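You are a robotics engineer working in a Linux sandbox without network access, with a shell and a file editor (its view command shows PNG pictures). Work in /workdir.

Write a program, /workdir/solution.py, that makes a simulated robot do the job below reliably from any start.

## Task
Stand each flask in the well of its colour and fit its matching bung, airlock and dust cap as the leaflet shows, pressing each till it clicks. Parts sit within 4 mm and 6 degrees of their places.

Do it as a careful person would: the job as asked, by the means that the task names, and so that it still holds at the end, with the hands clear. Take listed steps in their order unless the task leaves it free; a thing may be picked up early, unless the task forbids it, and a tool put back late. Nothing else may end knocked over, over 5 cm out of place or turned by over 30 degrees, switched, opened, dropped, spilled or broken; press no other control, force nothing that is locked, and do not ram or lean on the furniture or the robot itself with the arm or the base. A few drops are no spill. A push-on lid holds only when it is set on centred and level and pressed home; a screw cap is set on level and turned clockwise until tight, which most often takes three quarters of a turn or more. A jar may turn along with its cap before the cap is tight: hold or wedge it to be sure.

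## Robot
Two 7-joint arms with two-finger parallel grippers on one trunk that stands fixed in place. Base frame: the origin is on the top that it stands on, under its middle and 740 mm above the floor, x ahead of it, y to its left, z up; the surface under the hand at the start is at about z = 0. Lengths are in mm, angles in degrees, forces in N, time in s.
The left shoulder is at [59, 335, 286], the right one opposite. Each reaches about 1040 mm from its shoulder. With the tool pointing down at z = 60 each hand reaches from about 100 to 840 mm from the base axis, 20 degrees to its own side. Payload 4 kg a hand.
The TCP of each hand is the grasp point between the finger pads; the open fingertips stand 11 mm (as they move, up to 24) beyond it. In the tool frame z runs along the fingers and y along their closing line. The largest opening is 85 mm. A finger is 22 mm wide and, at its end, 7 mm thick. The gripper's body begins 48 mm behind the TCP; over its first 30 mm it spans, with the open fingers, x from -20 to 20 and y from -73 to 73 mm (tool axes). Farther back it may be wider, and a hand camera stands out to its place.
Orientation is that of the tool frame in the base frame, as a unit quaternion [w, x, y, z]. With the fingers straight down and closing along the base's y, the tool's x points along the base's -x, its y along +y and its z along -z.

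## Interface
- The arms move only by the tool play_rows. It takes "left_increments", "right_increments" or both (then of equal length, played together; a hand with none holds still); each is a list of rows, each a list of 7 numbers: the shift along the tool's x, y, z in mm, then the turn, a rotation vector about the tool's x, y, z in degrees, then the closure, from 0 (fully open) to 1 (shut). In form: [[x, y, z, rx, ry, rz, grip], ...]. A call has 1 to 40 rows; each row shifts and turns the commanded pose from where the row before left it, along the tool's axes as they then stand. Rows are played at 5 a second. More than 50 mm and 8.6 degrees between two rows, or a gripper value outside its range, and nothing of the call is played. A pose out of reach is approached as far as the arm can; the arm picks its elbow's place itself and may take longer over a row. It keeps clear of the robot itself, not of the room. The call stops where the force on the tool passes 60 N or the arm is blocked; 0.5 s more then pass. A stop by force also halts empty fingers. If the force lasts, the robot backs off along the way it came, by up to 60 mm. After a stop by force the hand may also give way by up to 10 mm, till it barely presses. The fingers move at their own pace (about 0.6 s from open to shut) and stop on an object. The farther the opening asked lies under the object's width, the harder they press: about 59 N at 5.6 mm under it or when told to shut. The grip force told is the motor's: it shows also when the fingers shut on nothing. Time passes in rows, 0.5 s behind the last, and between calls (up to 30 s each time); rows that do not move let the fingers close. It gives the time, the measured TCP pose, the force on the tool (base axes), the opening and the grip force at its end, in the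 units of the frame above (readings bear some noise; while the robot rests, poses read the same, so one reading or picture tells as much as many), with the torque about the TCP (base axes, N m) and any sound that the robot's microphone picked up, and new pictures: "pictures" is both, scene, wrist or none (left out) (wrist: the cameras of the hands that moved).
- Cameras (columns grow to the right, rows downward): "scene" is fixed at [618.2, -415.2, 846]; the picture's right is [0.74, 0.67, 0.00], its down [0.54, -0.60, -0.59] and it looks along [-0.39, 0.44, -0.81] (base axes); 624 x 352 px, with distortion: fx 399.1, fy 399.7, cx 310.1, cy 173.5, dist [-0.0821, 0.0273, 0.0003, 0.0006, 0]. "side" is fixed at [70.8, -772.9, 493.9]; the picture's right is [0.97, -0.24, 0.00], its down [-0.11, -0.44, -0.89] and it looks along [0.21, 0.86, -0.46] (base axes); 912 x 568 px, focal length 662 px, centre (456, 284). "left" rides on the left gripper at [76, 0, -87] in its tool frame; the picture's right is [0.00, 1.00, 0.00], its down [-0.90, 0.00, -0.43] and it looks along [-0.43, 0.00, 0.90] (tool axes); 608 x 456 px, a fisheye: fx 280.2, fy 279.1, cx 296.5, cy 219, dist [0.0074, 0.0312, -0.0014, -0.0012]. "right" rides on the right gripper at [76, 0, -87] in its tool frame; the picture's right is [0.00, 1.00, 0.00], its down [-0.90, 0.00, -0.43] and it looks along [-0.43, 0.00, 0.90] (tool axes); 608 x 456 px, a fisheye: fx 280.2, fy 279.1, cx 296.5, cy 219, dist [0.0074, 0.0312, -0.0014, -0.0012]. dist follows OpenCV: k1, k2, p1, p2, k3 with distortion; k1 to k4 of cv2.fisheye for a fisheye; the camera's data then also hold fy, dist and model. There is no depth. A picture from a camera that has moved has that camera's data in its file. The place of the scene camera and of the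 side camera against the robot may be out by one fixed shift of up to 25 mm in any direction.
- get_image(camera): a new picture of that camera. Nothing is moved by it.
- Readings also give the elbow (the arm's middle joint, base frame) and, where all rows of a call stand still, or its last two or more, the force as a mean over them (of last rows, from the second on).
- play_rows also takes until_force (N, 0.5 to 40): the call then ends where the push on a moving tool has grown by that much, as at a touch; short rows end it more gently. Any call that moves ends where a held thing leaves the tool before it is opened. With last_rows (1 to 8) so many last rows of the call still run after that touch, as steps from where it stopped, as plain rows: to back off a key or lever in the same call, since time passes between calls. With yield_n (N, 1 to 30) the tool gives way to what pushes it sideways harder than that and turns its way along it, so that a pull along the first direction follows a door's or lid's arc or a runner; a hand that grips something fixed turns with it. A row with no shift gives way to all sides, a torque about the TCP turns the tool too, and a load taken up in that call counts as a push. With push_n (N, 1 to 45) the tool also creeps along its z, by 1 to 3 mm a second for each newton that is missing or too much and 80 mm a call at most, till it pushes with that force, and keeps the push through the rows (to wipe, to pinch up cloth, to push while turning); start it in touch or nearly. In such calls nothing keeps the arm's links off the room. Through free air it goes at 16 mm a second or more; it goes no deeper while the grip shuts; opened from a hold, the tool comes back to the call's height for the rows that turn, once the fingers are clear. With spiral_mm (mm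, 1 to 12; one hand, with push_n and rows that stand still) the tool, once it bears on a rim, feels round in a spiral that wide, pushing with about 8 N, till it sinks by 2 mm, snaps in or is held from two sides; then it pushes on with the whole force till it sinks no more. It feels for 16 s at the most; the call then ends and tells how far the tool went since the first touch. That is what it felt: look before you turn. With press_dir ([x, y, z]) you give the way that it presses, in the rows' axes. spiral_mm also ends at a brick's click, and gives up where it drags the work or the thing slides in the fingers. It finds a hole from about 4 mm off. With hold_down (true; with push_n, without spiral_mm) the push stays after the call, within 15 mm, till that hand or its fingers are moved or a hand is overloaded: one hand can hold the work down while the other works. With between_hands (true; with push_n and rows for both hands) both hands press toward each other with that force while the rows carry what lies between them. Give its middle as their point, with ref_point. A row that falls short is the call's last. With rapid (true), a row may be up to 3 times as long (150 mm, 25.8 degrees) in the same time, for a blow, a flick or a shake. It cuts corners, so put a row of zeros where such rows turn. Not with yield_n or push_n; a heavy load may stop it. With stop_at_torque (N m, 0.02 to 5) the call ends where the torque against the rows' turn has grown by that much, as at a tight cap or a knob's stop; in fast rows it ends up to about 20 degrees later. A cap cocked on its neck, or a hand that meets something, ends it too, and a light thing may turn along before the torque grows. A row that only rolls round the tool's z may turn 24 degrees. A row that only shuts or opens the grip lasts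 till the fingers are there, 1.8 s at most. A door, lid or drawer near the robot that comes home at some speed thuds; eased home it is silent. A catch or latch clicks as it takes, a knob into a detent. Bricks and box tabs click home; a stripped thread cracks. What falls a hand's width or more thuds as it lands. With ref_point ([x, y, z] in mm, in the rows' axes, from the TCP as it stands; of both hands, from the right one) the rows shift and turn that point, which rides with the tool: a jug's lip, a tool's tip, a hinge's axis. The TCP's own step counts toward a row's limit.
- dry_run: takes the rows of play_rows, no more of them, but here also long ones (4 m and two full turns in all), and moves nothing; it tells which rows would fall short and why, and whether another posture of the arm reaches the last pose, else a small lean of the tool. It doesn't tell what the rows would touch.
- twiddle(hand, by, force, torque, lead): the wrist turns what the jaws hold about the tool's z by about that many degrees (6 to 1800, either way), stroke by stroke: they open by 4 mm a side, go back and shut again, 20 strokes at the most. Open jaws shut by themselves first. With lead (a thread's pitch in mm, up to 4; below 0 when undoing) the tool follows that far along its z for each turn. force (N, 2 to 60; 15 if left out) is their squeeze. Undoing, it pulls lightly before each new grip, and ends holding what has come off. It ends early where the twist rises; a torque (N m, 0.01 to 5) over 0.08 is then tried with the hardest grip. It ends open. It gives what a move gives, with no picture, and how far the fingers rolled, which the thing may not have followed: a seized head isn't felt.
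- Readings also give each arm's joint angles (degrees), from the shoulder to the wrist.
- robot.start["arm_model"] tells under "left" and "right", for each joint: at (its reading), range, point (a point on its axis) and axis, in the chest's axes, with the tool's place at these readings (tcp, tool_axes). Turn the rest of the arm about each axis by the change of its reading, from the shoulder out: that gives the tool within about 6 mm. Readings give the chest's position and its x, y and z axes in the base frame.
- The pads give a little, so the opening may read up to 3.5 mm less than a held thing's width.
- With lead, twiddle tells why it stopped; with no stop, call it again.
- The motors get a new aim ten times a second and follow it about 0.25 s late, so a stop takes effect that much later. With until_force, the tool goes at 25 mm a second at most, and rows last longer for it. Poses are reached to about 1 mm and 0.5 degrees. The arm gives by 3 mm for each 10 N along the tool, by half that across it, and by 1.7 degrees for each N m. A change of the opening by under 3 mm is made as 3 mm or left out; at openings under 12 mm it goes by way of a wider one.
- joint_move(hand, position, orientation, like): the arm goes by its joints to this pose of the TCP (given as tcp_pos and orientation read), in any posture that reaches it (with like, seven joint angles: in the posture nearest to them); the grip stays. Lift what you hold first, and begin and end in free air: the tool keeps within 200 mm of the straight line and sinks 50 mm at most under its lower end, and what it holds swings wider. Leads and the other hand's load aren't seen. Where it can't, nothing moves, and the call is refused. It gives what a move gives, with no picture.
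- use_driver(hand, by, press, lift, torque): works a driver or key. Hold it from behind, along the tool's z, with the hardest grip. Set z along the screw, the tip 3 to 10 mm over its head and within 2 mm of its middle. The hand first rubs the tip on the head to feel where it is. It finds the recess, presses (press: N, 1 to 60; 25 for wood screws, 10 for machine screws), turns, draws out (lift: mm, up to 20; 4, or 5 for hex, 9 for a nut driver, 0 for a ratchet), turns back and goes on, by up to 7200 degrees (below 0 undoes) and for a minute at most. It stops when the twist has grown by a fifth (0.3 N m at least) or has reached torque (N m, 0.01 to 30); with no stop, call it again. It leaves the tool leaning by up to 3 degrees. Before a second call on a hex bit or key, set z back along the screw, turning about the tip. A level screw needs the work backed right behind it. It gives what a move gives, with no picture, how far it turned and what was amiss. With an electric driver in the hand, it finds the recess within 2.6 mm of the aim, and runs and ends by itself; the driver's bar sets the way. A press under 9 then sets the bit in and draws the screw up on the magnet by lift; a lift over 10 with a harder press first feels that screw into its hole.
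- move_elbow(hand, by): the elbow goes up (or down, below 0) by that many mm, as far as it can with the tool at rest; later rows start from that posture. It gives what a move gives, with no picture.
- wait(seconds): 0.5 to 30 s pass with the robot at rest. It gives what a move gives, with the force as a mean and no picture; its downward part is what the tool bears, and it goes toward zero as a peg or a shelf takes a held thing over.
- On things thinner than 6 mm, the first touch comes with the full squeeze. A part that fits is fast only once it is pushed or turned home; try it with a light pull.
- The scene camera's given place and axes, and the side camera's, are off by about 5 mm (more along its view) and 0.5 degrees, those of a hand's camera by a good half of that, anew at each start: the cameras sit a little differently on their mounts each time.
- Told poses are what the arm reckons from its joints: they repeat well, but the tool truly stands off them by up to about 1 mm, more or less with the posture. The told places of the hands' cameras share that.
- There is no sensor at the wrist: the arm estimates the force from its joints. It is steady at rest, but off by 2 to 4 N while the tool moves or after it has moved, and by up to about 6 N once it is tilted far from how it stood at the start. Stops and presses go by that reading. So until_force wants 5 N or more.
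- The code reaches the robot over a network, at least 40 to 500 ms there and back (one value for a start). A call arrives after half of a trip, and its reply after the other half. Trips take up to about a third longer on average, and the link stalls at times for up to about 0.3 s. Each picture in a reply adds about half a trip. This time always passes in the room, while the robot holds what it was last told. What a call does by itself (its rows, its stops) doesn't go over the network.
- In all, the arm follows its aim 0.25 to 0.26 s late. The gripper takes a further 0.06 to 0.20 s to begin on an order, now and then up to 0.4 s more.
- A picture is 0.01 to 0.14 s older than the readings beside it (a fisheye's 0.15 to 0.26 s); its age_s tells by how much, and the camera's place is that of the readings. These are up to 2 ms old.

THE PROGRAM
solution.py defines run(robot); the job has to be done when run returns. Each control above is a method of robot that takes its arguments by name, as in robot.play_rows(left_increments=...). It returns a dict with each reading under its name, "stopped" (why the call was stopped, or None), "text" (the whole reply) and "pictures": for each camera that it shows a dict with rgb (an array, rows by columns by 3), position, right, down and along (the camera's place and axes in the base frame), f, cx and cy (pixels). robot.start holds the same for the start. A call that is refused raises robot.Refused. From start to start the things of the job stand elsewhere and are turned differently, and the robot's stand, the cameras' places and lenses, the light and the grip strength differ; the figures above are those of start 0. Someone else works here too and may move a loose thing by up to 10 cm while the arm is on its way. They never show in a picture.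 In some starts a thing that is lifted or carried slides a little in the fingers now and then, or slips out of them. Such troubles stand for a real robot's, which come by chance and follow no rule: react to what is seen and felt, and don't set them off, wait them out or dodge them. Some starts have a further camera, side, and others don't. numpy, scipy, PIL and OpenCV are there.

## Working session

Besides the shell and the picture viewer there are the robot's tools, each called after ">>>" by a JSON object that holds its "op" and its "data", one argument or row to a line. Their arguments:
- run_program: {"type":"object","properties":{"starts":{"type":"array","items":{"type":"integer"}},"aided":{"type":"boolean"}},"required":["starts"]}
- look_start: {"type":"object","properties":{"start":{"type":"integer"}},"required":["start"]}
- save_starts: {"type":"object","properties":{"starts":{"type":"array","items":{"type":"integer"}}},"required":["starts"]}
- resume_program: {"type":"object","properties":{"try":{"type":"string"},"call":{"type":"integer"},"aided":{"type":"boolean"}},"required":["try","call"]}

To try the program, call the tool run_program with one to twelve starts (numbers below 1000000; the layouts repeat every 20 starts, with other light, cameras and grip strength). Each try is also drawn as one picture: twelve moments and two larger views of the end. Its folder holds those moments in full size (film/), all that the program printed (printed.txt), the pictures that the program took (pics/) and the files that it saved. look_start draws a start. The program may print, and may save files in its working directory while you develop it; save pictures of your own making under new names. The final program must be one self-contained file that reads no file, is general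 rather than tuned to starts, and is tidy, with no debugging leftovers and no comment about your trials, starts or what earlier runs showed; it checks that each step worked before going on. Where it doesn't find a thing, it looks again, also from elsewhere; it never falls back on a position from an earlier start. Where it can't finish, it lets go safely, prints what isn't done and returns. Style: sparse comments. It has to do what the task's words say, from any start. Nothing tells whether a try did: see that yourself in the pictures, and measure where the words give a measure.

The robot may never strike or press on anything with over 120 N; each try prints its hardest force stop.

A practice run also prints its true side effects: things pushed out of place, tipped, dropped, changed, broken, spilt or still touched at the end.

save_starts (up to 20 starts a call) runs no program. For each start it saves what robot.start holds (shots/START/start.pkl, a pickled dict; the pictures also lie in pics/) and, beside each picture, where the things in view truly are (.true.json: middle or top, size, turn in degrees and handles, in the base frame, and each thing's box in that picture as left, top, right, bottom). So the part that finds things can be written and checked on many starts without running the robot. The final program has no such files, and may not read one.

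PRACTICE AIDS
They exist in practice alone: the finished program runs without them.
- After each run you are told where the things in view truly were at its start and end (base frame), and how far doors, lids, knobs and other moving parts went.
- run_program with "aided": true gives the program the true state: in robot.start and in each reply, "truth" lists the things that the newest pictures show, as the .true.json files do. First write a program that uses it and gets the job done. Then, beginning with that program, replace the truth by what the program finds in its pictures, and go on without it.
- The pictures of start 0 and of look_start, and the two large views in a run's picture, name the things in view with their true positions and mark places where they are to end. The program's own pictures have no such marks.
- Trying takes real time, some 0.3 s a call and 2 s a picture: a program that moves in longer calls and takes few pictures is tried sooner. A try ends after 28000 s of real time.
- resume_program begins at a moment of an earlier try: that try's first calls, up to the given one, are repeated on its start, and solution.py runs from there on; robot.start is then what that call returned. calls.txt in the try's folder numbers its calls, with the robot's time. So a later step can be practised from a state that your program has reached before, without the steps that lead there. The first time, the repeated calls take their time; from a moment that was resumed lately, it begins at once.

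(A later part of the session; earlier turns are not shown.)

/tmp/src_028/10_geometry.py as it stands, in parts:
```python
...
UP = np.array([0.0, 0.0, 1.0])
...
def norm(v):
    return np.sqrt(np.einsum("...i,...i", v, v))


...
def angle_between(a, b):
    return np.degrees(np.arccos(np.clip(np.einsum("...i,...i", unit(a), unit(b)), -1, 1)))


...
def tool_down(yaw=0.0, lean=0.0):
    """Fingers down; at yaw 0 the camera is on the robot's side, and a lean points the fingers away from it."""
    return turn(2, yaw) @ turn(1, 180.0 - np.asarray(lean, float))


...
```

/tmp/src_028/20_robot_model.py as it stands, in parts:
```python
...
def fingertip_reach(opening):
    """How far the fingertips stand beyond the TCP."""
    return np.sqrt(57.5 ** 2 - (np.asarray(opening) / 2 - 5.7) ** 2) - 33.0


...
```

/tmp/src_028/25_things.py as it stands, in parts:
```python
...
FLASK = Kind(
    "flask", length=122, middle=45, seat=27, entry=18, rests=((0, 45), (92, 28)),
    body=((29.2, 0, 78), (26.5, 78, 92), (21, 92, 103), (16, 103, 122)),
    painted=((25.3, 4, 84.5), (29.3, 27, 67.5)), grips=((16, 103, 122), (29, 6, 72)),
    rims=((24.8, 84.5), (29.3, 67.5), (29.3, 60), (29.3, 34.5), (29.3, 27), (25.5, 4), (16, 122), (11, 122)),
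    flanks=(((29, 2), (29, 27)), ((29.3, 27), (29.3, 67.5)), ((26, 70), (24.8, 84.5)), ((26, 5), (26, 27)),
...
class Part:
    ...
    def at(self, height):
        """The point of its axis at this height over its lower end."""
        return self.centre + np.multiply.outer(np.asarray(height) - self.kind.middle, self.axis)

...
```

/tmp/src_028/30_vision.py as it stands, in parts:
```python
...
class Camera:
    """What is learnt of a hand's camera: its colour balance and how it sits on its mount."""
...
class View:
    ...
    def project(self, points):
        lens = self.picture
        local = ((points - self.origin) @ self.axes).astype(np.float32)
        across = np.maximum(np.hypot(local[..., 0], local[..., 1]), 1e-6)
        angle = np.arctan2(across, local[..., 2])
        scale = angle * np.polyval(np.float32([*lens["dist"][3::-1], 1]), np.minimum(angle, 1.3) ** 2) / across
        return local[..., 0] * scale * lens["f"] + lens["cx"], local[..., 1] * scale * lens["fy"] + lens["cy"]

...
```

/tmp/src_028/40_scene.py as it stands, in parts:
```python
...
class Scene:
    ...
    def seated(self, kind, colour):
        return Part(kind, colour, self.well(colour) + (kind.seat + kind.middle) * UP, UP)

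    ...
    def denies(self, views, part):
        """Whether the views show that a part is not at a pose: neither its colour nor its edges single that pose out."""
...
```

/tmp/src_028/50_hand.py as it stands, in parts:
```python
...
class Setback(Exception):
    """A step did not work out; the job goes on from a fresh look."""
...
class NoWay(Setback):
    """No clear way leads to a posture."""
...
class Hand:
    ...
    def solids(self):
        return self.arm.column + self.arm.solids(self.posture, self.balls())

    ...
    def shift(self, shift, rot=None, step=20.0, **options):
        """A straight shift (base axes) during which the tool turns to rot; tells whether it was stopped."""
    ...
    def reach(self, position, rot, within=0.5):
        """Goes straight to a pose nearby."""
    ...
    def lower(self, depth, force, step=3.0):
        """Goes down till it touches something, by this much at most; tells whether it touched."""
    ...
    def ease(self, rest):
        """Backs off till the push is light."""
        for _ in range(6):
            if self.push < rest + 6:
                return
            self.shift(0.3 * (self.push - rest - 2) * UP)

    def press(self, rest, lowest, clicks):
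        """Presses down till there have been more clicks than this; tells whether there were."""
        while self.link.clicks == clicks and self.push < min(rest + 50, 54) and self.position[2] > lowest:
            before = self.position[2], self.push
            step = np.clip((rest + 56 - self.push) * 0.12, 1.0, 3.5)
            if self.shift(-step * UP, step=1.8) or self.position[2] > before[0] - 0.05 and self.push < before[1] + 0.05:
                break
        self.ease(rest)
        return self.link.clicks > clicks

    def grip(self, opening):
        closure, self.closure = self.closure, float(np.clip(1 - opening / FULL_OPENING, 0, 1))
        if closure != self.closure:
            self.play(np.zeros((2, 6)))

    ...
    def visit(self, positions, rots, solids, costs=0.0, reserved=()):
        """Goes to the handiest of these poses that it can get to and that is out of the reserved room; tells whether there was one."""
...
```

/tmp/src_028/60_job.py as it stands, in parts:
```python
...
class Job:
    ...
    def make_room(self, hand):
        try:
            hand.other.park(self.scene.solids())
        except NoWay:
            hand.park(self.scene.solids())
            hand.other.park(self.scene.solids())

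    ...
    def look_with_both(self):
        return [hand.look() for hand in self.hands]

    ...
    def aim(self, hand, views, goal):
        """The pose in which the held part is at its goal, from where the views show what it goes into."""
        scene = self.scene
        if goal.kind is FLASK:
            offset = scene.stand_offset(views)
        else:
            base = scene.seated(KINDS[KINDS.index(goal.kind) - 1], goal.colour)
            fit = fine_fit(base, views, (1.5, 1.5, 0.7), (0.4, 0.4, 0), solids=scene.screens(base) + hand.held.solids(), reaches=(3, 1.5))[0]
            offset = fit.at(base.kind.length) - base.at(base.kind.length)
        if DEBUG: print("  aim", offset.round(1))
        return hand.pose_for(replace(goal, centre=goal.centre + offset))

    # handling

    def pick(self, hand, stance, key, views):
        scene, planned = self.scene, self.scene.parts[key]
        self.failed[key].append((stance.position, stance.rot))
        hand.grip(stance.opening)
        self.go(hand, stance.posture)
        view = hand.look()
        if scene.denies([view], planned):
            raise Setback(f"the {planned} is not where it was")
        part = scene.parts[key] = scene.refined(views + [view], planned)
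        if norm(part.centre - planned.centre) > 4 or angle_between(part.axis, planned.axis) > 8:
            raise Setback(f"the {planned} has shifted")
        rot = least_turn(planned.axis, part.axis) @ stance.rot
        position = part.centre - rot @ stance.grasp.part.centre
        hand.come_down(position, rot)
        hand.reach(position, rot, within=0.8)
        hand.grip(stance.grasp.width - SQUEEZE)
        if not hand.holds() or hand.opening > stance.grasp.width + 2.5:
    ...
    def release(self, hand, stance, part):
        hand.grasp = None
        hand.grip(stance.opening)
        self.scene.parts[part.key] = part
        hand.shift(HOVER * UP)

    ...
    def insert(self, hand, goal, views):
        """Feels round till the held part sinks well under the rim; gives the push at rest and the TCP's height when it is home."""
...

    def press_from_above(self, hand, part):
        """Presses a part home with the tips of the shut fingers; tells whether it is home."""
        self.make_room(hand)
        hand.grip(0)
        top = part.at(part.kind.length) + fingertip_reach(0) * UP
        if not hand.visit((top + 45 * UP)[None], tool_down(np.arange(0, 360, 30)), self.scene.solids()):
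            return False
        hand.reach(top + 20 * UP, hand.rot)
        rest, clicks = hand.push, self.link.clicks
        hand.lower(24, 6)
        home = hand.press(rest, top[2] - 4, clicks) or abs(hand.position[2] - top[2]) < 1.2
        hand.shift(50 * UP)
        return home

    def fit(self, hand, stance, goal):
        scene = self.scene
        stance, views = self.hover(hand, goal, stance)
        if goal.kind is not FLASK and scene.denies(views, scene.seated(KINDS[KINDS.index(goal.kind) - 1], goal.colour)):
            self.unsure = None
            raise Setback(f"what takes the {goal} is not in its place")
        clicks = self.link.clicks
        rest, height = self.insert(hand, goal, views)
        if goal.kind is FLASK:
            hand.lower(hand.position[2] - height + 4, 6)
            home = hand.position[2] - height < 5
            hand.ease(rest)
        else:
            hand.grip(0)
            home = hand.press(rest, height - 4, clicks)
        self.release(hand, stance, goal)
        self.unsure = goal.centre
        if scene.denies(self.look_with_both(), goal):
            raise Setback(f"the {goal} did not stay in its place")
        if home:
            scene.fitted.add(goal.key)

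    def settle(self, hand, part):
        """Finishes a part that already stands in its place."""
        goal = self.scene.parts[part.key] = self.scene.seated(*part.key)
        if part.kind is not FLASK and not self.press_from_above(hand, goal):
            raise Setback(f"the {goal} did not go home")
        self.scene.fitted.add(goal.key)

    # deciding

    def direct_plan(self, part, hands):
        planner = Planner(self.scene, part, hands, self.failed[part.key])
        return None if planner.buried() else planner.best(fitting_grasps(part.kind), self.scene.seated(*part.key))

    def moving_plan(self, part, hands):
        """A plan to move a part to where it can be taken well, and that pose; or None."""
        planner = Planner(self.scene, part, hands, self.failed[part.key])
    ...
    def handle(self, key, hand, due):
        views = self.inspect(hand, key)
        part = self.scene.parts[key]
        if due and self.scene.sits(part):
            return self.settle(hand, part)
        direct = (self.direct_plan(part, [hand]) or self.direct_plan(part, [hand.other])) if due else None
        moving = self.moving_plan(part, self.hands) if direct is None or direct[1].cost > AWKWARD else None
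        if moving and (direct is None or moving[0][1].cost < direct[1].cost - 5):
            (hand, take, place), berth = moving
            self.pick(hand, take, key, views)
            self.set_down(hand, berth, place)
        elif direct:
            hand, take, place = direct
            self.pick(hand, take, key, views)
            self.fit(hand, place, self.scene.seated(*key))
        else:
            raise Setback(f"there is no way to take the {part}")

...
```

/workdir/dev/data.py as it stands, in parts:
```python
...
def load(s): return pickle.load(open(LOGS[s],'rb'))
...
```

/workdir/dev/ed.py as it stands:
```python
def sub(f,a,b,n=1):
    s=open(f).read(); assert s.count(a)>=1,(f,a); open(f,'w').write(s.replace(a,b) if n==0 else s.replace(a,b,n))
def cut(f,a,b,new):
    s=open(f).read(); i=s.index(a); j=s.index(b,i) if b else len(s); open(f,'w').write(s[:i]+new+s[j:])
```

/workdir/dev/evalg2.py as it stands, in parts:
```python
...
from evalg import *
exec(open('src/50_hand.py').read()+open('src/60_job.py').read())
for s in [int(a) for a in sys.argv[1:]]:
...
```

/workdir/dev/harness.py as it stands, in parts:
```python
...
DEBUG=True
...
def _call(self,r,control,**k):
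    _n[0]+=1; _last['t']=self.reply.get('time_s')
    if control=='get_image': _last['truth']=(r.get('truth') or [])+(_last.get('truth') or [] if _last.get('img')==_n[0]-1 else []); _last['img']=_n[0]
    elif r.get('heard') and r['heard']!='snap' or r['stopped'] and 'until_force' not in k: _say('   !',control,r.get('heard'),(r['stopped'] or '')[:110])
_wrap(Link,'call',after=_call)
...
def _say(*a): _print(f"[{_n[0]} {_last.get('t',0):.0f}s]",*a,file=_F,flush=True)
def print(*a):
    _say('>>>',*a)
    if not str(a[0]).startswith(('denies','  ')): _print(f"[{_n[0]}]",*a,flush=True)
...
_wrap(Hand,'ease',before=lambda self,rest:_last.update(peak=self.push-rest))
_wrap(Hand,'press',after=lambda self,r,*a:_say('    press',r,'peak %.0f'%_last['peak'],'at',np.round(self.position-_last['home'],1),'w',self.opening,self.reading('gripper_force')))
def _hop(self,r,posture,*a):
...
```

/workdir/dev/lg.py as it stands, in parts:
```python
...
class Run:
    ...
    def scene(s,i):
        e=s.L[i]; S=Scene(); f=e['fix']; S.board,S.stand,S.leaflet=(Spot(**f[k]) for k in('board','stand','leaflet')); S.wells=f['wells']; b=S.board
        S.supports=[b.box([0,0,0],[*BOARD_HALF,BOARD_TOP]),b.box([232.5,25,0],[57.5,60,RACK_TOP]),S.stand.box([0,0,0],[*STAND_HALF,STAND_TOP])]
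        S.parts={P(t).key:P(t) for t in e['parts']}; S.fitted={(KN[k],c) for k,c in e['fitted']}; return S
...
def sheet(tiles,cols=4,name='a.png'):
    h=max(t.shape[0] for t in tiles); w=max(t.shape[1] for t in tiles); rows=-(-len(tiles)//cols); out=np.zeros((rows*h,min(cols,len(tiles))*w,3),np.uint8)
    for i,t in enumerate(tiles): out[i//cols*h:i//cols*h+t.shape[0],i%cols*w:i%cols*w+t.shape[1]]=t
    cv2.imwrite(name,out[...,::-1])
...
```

```bash
cd /workdir; cat src/30_vision.py; cat src/45_planning.py
```

```text
# ---------------------------------------------------------------- pictures

BOARD_COLOUR = np.array([0.80, 0.70, 0.555])


def ramp(value, zero, one):
    return np.clip((value - zero) / (one - zero), 0, 1)


class Camera:
    """What is learnt of a hand's camera: its colour balance and how it sits on its mount."""

    def __init__(self):
        self.gain = np.array([1.05, 1.04, 1.03]) / 255
        self.mount = np.zeros(6)
        self.doubt = np.array([1.8, 1.8, 4.0, 0.22, 0.22, 0.22])


class View:
    def __init__(self, camera, picture, robot, fingers):
        self.camera, self.picture, self.robot, self.fingers = camera, picture, robot, fingers
        self.told = np.array(picture["position"], float)
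        self.told_axes = Rotation.from_matrix(np.column_stack([picture[k] for k in ("right", "down", "along")])).as_matrix()
        self.layers = {}

    origin = property(lambda self: self.told + self.told_axes @ self.camera.mount[:3])
    axes = property(lambda self: self.told_axes @ rotvec(np.radians(self.camera.mount[3:])))

    def project(self, points):
        lens = self.picture
        local = ((points - self.origin) @ self.axes).astype(np.float32)
        across = np.maximum(np.hypot(local[..., 0], local[..., 1]), 1e-6)
        angle = np.arctan2(across, local[..., 2])
        scale = angle * np.polyval(np.float32([*lens["dist"][3::-1], 1]), np.minimum(angle, 1.3) ** 2) / across
        return local[..., 0] * scale * lens["f"] + lens["cx"], local[..., 1] * scale * lens["fy"] + lens["cy"]

    def sharpness(self, point):
        """From 0 to 1, how much this view can tell about a place."""
        offset = point - self.origin
        return ramp(unit(offset) @ self.told_axes[:, 2], 0.4, 0.6) * np.minimum(1, 340 / norm(offset)) ** 3

    def sample(self, points, *names):
        """The layers' values where the points show; zero outside the picture."""
        count = points[..., 0].size
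        maps = [np.resize(m, (count // 512 + 1, 512)) for m in self.project(points.reshape(-1, 3))]
        self.layers = self.layers or self.classify()
        values = [cv2.remap(self.layers[name], *maps, cv2.INTER_LINEAR).reshape(maps[0].size, -1)[:count] for name in names]
        return [v.reshape(points.shape) / np.float32(20000) if name == "rgb" else v.reshape(points.shape[:-1]) / np.float32(255)
                for name, v in zip(names, values)]

    def classify(self):
        sharp = self.picture["rgb"] * np.float32(self.camera.gain)
        soft = cv2.GaussianBlur(sharp, (0, 0), 0.7)
        hue, saturation, value = cv2.split(cv2.cvtColor(soft, cv2.COLOR_RGB2HSV))
        red, green, blue = cv2.split(soft)
        hue = (hue + 60) % 360 - 60
        vivid = ramp(saturation * value, 0.035, 0.07)
        lit = ramp(value, 0.12, 0.2)

        def hues(low, high, edge):
            return ramp(hue, low - edge, low + edge) * ramp(hue, high + edge, high - edge)

        layers = {
            "red": hues(-30, 17 + 9 * ramp(saturation, 0.55, 0.8), 4) * ramp(saturation, 0.22, 0.36) * ramp(red - green, 0.06, 0.11),
            "green": hues(58, 158, 6) * ramp(saturation, 0.12, 0.2) * vivid * ramp(green - red, 0.0, 0.025),
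            "yellow": hues(28, 56, 4) * ramp((2 * green - red - blue) / (green + 0.25), 0.11, 0.19) * ramp(saturation, 0.35, 0.5),
            "cloth": hues(162, 197, 5) * ramp(saturation, 0.25, 0.4) * ramp(green - red, 0.02, 0.05),
            "paper": ramp(saturation, 0.22, 0.15) * ramp(value, 0.3, 0.45) * ramp(red - blue, -0.03, 0.0),
            "pale": ramp(saturation, 0.55, 0.2) * lit,
        }
        layers["paint"] = np.minimum(sum(layers[name] for name in COLOURS), 1)
        coloured = np.maximum(layers["paint"], layers["cloth"])
        layers["slate"] = ramp(blue - red, -0.02, 0.01) * ramp(value, 0.05, 0.12) * (1 - coloured)
        layers["wood"] = hues(21, 50, 4) * ramp(saturation, 0.18, 0.26) * lit * (1 - coloured)
        layers["seen"] = np.maximum(lit, coloured)
        layers["matt"] = layers["seen"] * (1 - 0.7 * layers["paper"] * (1 - coloured))
        return {name: np.uint8(layer * 255) for name, layer in layers.items()} | {"rgb": np.uint16(sharp * 20000)}


# ---------------------------------------------------------------- planning grasps

HOVER = 75.0
ROLLS = turn(2, np.arange(0, 360, 15))
FINGER_ROOM = {8.0: 0.0, 5.0: 1.0, 3.0: 3.0}   # room left beside a part by the open fingers: its cost


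@dataclass(frozen=True, eq=False)
class Grasp:
    part: Part       # in the tool's frame
    width: float
    cost: float

    @property
    def endwise(self):
        return abs(self.part.axis[1]) > 0.7


@dataclass(frozen=True, eq=False)
class Stance:
    """A pose of the tool in which it holds a part, with a clear way straight up."""
    grasp: Grasp
    position: np.ndarray
    rot: np.ndarray
    opening: float
    cost: float
    posture: np.ndarray = None   # at hovering height


def pad_contact(part, disc):
    """How long a line of the disc surely lies between the pads, and the middle of that line."""
    radius, low, high = disc
    line = part.at(np.arange(low + 0.25, high, 0.5))
    shifted = line + np.array([(2, 0, 0), (-2, 0, 0), (0, 0, 1.5), (0, 0, -1.5)])[:, None]
    depth = fingertip_reach(2 * radius) - shifted[..., 2]
    inside = (np.abs(shifted[..., 0]) < PAD_HALF_WIDTH) & (depth > 0) & (depth < PAD_LENGTH)
    return inside.sum(1).min() / 2, line[inside.any(0)].mean(0) if inside.any() else line[0]


def fouls(part, width, solids):
    """Whether the tool, shut on a part, comes too near to the part's wider sections or to solids in the tool's frame."""
    balls = tool_balls(width)
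    own = [Cylinder(part.at(low), part.at(high), radius - 3.5 * (radius < width / 2 + 0.4)) for radius, low, high in part.kind.body]
    return clearance(own + solids, balls[:, :3], balls[:, 3], table=-np.inf) < 2.5


@functools.cache
def grasps_of(kind):
    """All sound ways to hold a kind, cheapest first."""
    found = []
    for disc, slant in itertools.product(kind.grips, np.arange(-165, 181, 15)):
        radius, low, high = disc
        axis, tip, span = turn(1, 180 - slant) @ UP, fingertip_reach(2 * radius), (high - low) / 2
        xs = np.arange(-4, 5) * (2 + span * abs(axis[0]) / 4)
        for x, depth in itertools.product(xs, np.arange(-span * abs(axis[2]) // 1, 22 + span * abs(axis[2]), 1.5 + span / 15)):
            part = Part(kind, "", np.array([x, 0, tip - depth]) + (kind.middle - low - span) * axis, axis)
            contact, middle = pad_contact(part, disc)
            if contact >= 5 and not fouls(part, 2 * radius, []):
                lever = abs((part.centre - middle) @ axis) * abs(axis[0]) if kind is FLASK or radius < 5 else 0
                cost = 50 / contact + 0.03 * middle[0] ** 2 + 0.04 * abs(tip - 12 - middle[2]) + 4 * lever / contact + radius / 6
                found += [Grasp(part, 2 * radius, cost)] * bool(cost < 22)
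    if kind is not FLASK:
        for x, skew, side, depth in grid((0, -3, 3, -6, 6), (0, -10, 10), (-90, 90), (5, 8, 11)):
            axis = heading(side + skew)
            centre = [x, 0, fingertip_reach(kind.length) - depth] + (kind.middle - kind.length / 2) * axis
            found.append(Grasp(Part(kind, "", centre, axis), kind.length, 12 + 30 / depth + abs(x) / 2 + abs(skew) / 3))
    return sorted(found, key=lambda grasp: grasp.cost)


def below(part):
    """The solids on which a part sits when fitted, wherever it is now."""
    under = KINDS[:KINDS.index(part.kind)]
    return [solid for kind in under for solid in
            replace(part, kind=kind, centre=part.at(kind.seat + kind.middle - part.kind.seat)).solids()]


@functools.cache
def fitting_grasps(kind):
    return [replace(grasp, cost=grasp.cost + 0.5 * (angle_between(grasp.part.axis, -UP) / 40) ** 2) for grasp in grasps_of(kind)
            if not grasp.endwise and grasp.part.axis[2] < 0.3 and not fouls(grasp.part, grasp.width, below(grasp.part))]


def stances(part, grasps, ground, solids, avoid=()):
    """Clear stances at a part, about cheapest first, one for each way the tool can be turned."""
    held = np.array([[grasp.part.centre, grasp.part.axis] for grasp in grasps])
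    rots = frame_along(part.axis) @ ROLLS @ transposed(frame_along(held[:, 1]))[:, None]
    positions = part.centre - apply(rots, held[:, None, 0])
    tilts = angle_between(rots[..., 2], -UP)
    costs = np.array([grasp.cost for grasp in grasps])[:, None] + (tilts / 40) ** 2
    for position, rot in avoid:
        costs = costs + 6 * (norm(positions - position) < 25) * (np.einsum("...ij,ij", rots, rot) > 2.85)
    for i, grasp in enumerate(grasps):
        tips = grid((-11, 11), (-grasp.width / 2, grasp.width / 2), [fingertip_reach(grasp.width)])
        costs[i, (placed(tips, positions[i], rots[i])[..., 2].min(-1) < max(part.skin()[:, 2].min() - 10, 1.5)) | (tilts[i] > 106)] = np.inf
    order = np.column_stack(np.unravel_index(np.argsort(costs, axis=None), costs.shape))[:np.isfinite(costs).sum()]
    solids = [solid for solid in solids if solid.distance(part.centre[None])[0] < 480]
    done = set()

    def gap(balls, position, rot, others, heights):
        centres = placed(balls, position + np.multiply.outer(heights, UP), rot)
        low = clearance(ground, centres[0], balls[:, 3], most=4) + 1.5
        return low if low < 3.5 else clearance(others, centres.reshape(-1, 3), np.tile(balls[:, 3], len(heights)), 12, -np.inf) + 1

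    for i, j in order:
        grasp, position, rot = grasps[i], positions[i, j], rots[i, j]
        key = (j, grasp.width, *np.round(held[i, 1], 2))
        if key in done:
            continue
        shut = gap(tool_balls(grasp.width), position, rot, solids, [0.0])
        if shut < 3.5:
            continue
        for room, cost in FINGER_ROOM.items():
            opening = min(grasp.width + 2 * room, FULL_OPENING)
            wide = gap(tool_balls(opening), position, rot, solids + part.solids(shrink=3), [0, 8, 18, 32, 50, HOVER])
            if wide >= 3.5:
                done.add(key)
                yield Stance(grasp, position, rot, opening, costs[i, j] + cost + 12 / (min(shut, wide) - 1))
                break


def reached(arm, options, solids, start):
    """The cheapest of the stances, with the posture for it, when the arm comes from a posture; or None."""
    if not options:
        return None
    positions, rots = np.array([s.position for s in options]), np.array([s.rot for s in options])
    low, high = arm.postures(positions, rots), arm.postures(positions + HOVER * UP, rots)
    costs = np.array([s.cost for s in options])[:, None] + (arm.strain(low) + arm.strain(high)) / 40
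    swing = norm(arm.forward((high + start) / 2)[0] - (positions[:, None] + HOVER * UP + arm.forward(start)[0]) / 2)
    costs = np.nan_to_num(costs + swing / 60 + np.abs(high - start).max(-1) / 90 + (np.abs(high - low).max(-1) / 25) ** 2, nan=np.inf, posinf=np.inf)
    for i, j in np.column_stack(np.unravel_index(np.argsort(costs, axis=None), costs.shape))[:min(np.isfinite(costs).sum(), 120)]:
        if np.abs(high[i, j] - low[i, j]).max() < 60 and arm.gap(np.array([low[i, j], high[i, j]]), solids, BODY_BALLS).min() > 6:
            return replace(options[i], cost=costs[i, j], posture=high[i, j])
    return None


class Planner:
    """Finds a hand, and its stances, to take one part and put it somewhere."""

    def __init__(self, scene, part, hands, avoid=(), gone=()):
        self.part, self.hands, self.avoid = part, hands, avoid
        gone = [part.key, *gone]
        self.ground = scene.supports[:1]
        self.things = [solid for solid in scene.solids(without=gone) if solid is not self.ground[0]]
        self.solids = self.things + hands[0].arm.trunk(6) + hands[0].other.arm.trunk(6)
        self.on_top = [solid for key, other in scene.parts.items() if key not in gone for solid in other.solids(shrink=4)]

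    def buried(self):
        return clearance(self.on_top, (self.part.skin() + np.multiply.outer([8, 20, 40], UP)[:, None]).reshape(-1, 3), 0.0, table=-np.inf) < 0

    def room(self, hand):
        """What an arm has to keep off while the other one is parked."""
        other = hand.other.arm
        return self.ground + self.things + other.column + other.solids(other.parked, rough_tool_balls(FULL_OPENING))

    def can_take(self):
        picks = list(itertools.islice(stances(self.part, grasps_of(self.part.kind), self.ground, self.solids), 30))
        return not self.buried() and any(reached(hand.arm, picks, self.room(hand), hand.posture) for hand in self.hands)

    def placing(self, hand, goal):
        """A stance in which a hand puts what it holds at the goal, or None."""
        grasp = hand.grasp if hand.grasp.endwise else replace(hand.grasp, part=replace(
            hand.grasp.part, centre=hand.grasp.part.centre * [1, 0, 1], axis=unit(hand.grasp.part.axis * [1, 0, 1])))
        return reached(hand.arm, list(stances(goal, [grasp], self.ground, self.solids)), self.room(hand), hand.posture)

    def best(self, grasps, goal):
        """The cheapest (hand, pick, place), or None."""
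        best, least, found = None, np.inf, 0
        places = functools.cache(lambda grasp: list(stances(goal, [grasp], self.ground, self.solids)))
        for pick in stances(self.part, grasps, self.ground, self.solids, self.avoid):
            if found > 5 * least - 80 or pick.cost + pick.grasp.cost > least + 3:
                break
            for hand in self.hands if places(pick.grasp) else ():
                take = reached(hand.arm, [pick], self.room(hand), hand.posture)
                if take is not None and take.cost + min(place.cost for place in places(pick.grasp)) < least:
                    place = reached(hand.arm, places(pick.grasp), self.room(hand), take.posture)
                    if place is not None and take.cost + place.cost < least:
                        best, least = (hand, take, place), take.cost + place.cost
                found += take is not None and best is not None
        return best
```

```bash
cd /workdir/dev; cat > x3.py <<'EOF'
from lg import *
import json
tiles=[]
for n in ['278_left','279_right','302_left','303_right','325_left','326_right','348_left','349_right','414_left','415_right','418_left','419_right','434_left','435_right','496_left','497_right','515_left','516_right','564_left','566_left','569_left']:
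    p=json.load(open(f'runs/029_start117/pics/{n}.json')); img=cv2.imread(f'runs/029_start117/pics/{n}.png')[...,::-1].copy(); p['rgb']=img
    v=View(Camera(),p,[],[]); c=np.array([350.,101,149])
    if angle_between(v.origin-c,UP)<45: continue
    u,w=v.project(c[None]); r=32*280/norm(c-v.origin); k=300/(2*r)
    im=cv2.warpAffine(img,np.array([[k,0,-(u[0]-r)*k],[0,k,-(w[0]-r)*k]],float),(300,300),flags=cv2.INTER_CUBIC)
    cv2.putText(im,n,(3,14),0,0.5,(255,255,255),1); tiles.append(im)
sheet(tiles,4)
EOF
python3 x3.py
```

```text
(no output)
```

View /workdir/a.png

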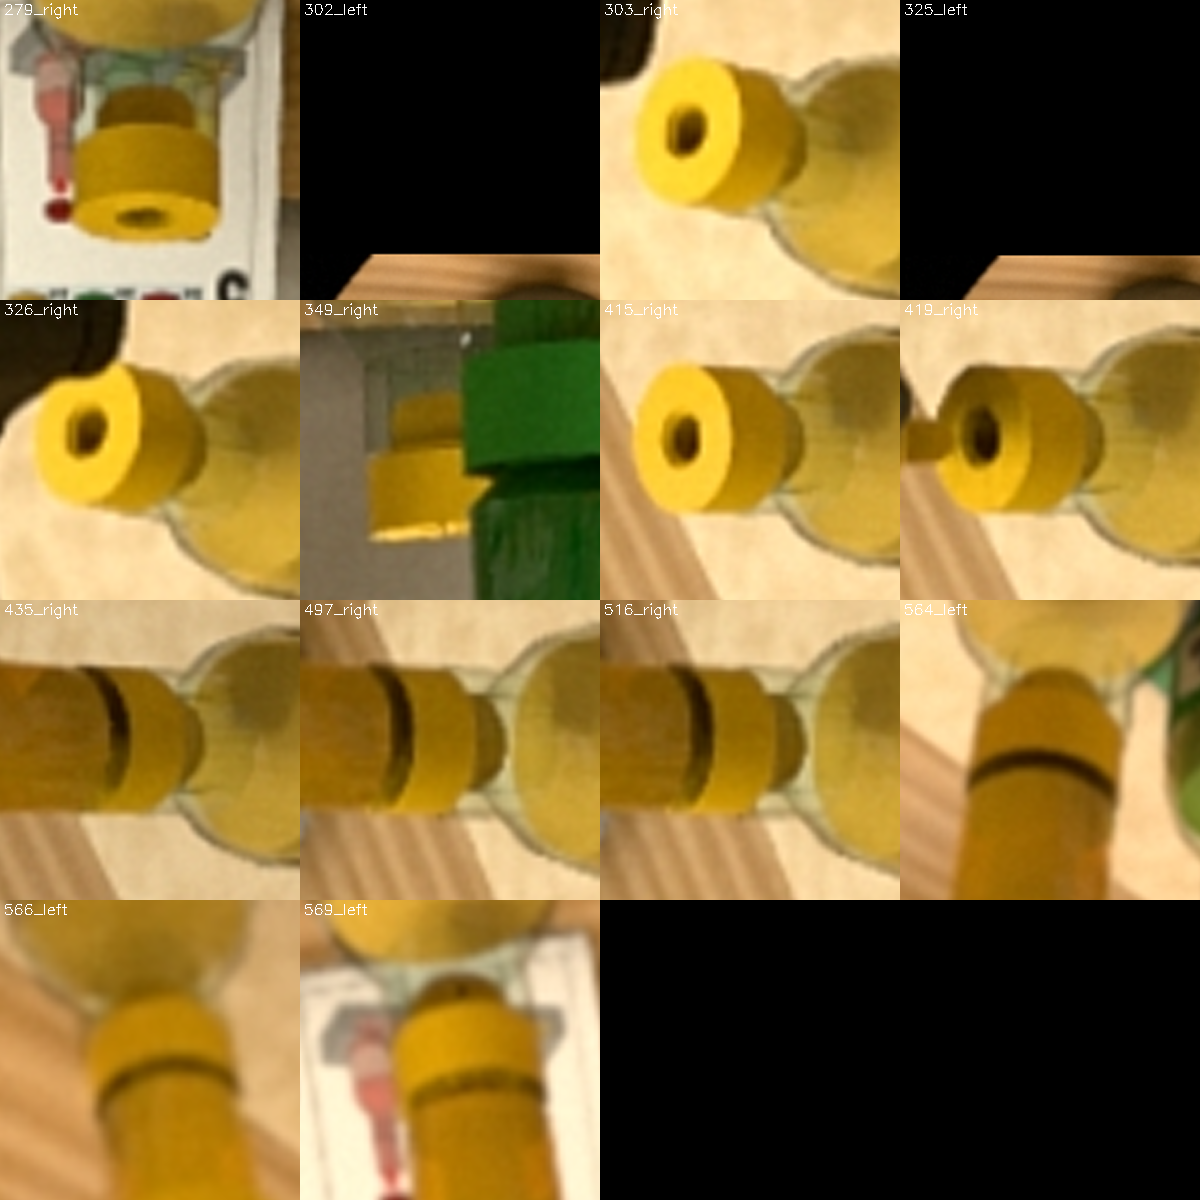

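```bash
cd /workdir; cat dev/ed.py; python3 - <<'EOF'
import sys; sys.path.insert(0,'dev')
from ed import *
EOF
```

```text
def sub(f,a,b,n=1):
    s=open(f).read(); assert s.count(a)>=1,(f,a); open(f,'w').write(s.replace(a,b) if n==0 else s.replace(a,b,n))
def cut(f,a,b,new):
    s=open(f).read(); i=s.index(a); j=s.index(b,i) if b else len(s); open(f,'w').write(s[:i]+new+s[j:])
```

```bash
cd /workdir; python3 - <<'EOF'
import sys; sys.path.insert(0,'dev')
from ed import *
f='src/50_hand.py'
cut(f,'    def press(self','            before = self.position[2], self.push','''    def press(self, rest, lowest, enough=np.inf):
        """Presses down with full force, or till the count of clicks is enough, and eases off."""
        while self.link.clicks < enough and self.push < min(rest + 50, 54) and self.position[2] > lowest:
''')
sub(f,'''        self.ease(rest)
        return self.link.clicks > clicks
''','''        self.ease(rest)
''')
f='src/60_job.py'
cut(f,'    def press_from_above','    def fit(self','''    def press_from_above(self, hand, part):
        """Presses a part firmly with the tips of the shut fingers; gives how far its top then is from the right height."""
        self.make_room(hand)
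        hand.grip(0)
        top = part.at(part.kind.length) + fingertip_reach(0) * UP
        if not hand.visit((top + 45 * UP)[None], tool_down(np.arange(0, 360, 30)), self.scene.solids()):
            raise NoWay(f"no clear way to the top of the {part}")
        hand.reach(top + 20 * UP, hand.rot)
        rest = hand.push
        hand.lower(24, 6)
        hand.press(rest, top[2] - 4)
        miss = abs(hand.position[2] - top[2])
        if DEBUG: print("  proof", round(hand.position[2] - top[2], 1))
        hand.shift(50 * UP)
        return miss

''')
cut(f,'        if goal.kind is FLASK:\n            hand.lower(hand.position[2] - height + 4','    # deciding','''        if goal.kind is FLASK:
            hand.lower(hand.position[2] - height + 11, 6)
            hand.ease(rest)
            if hand.position[2] < height - 8:
                self.unsure = None
                raise Setback(f"there is no well under the {goal}")
            home = hand.position[2] < height + 5
        else:
            hand.grip(0)
            hand.press(rest, height - 4, clicks + 1)
            home = self.link.clicks > clicks
        self.release(hand, stance, goal)
        self.unsure = goal.centre
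        if scene.denies(self.look_with_both(), goal):
            raise Setback(f"the {goal} did not stay in its place")
        if home:
            self.settle(hand, goal.key, clicks)

    def settle(self, hand, key, clicks):
        """Finishes a part that stands in its place. If there has been no further click, its height alone has to prove it home."""
        goal = self.scene.parts[key] = self.scene.seated(*key)
        miss = 0 if goal.kind is FLASK else self.press_from_above(hand, goal)
        if miss > (3 if self.link.clicks > clicks else 1.2):
            raise Setback(f"the {goal} did not go home")
        self.scene.fitted.add(key)

''')
sub(f,'return self.settle(hand, part)','return self.settle(hand, key, self.link.clicks)')
sub('dev/harness.py',"_say('    press',r,","_say('    press clicks',self.link.clicks,")
sub('dev/harness.py',"elif r.get('heard') and r['heard']!='snap' or","elif r.get('heard') or")
EOF
./build.sh dev/harness.py; cat dev/stats.py
```

```text
"""python3 dev/stats.py runprefix...: digest of dbg.txt files"""
import sys,glob,re,numpy as np,collections
H=collections.defaultdict(list); I=collections.defaultdict(list); LW=collections.defaultdict(list); PR=collections.defaultdict(list); SC=collections.defaultdict(list)
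vec=lambda s:np.array(s.split(),float)
for pre in sys.argv[1:]:
  for f in sorted(glob.glob(f'/workdir/runs/{pre}*/dbg.txt')):
    kind=None; tag=f.split('/')[-2]; first=True; prev=''
    for l in open(f):
        m=re.search(r'inspect \w+ ([a-z ]+) #(\d+) .*t(\d+) err \[(.*)\] t(\d+)',l)
        if m:
            e=vec(m[4]); I[m[1]].append([*e,int(m[3])-int(m[5])])
            if np.abs(e).max()>2.5 or abs(int(m[3])-int(m[5]))>7: print(tag,l.strip()[:130])
        m=re.search(r'inspect \w+ ([a-z ]+) #',l)
        if m: kind=m[1]; SC[kind].append(float(prev.split()[-1]) if 'seed' in prev else np.nan)
        m=re.search(r'held #.* t(\d+) err \[(.*)\] t(\d+) change \[(.*)\] ([\d.]+) deg',l)
        if m:
            e=vec(m[2]); H[kind].append([*e,int(m[1])-int(m[3])])
            if np.abs(e).max()>2.7 or abs(int(m[1])-int(m[3]))>3 or np.abs(vec(m[4])).max()>3.5 or float(m[5])>6: print(tag,kind,l.strip()[:140])
        m=re.search(r'lower (\w+) to \[(.*?)\]',l)
        if m:
            LW[kind].append(vec(m[2])[2])
            if vec(m[2])[2]>3.5: print(tag,kind,l.strip())
        m=re.search(r'press (\w+) peak (-?\d+) at \[(.*?)\]',l)
        if m:
            PR[kind].append([float(m[2]),vec(m[3])[2]])
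            if m[1]=='False': print(tag,kind,l.strip())
        if ' ! ' in l or 'set down' in l: print(tag,kind,l.strip()[:170])
        prev=l
np.set_printoptions(precision=1,suppress=True)
for k in H: print(f'{k:9} inspect sd',np.sqrt(np.mean(np.square(I[k]),0)),'score>=',np.nanmin(SC[k]),'held mean',np.mean(H[k],0),'sd',np.std(H[k],0),'touch',np.percentile(LW[k],[0,50,100]),'press',PR[k] and np.percentile(PR[k],[0,50,100],axis=0).T.ravel())
```

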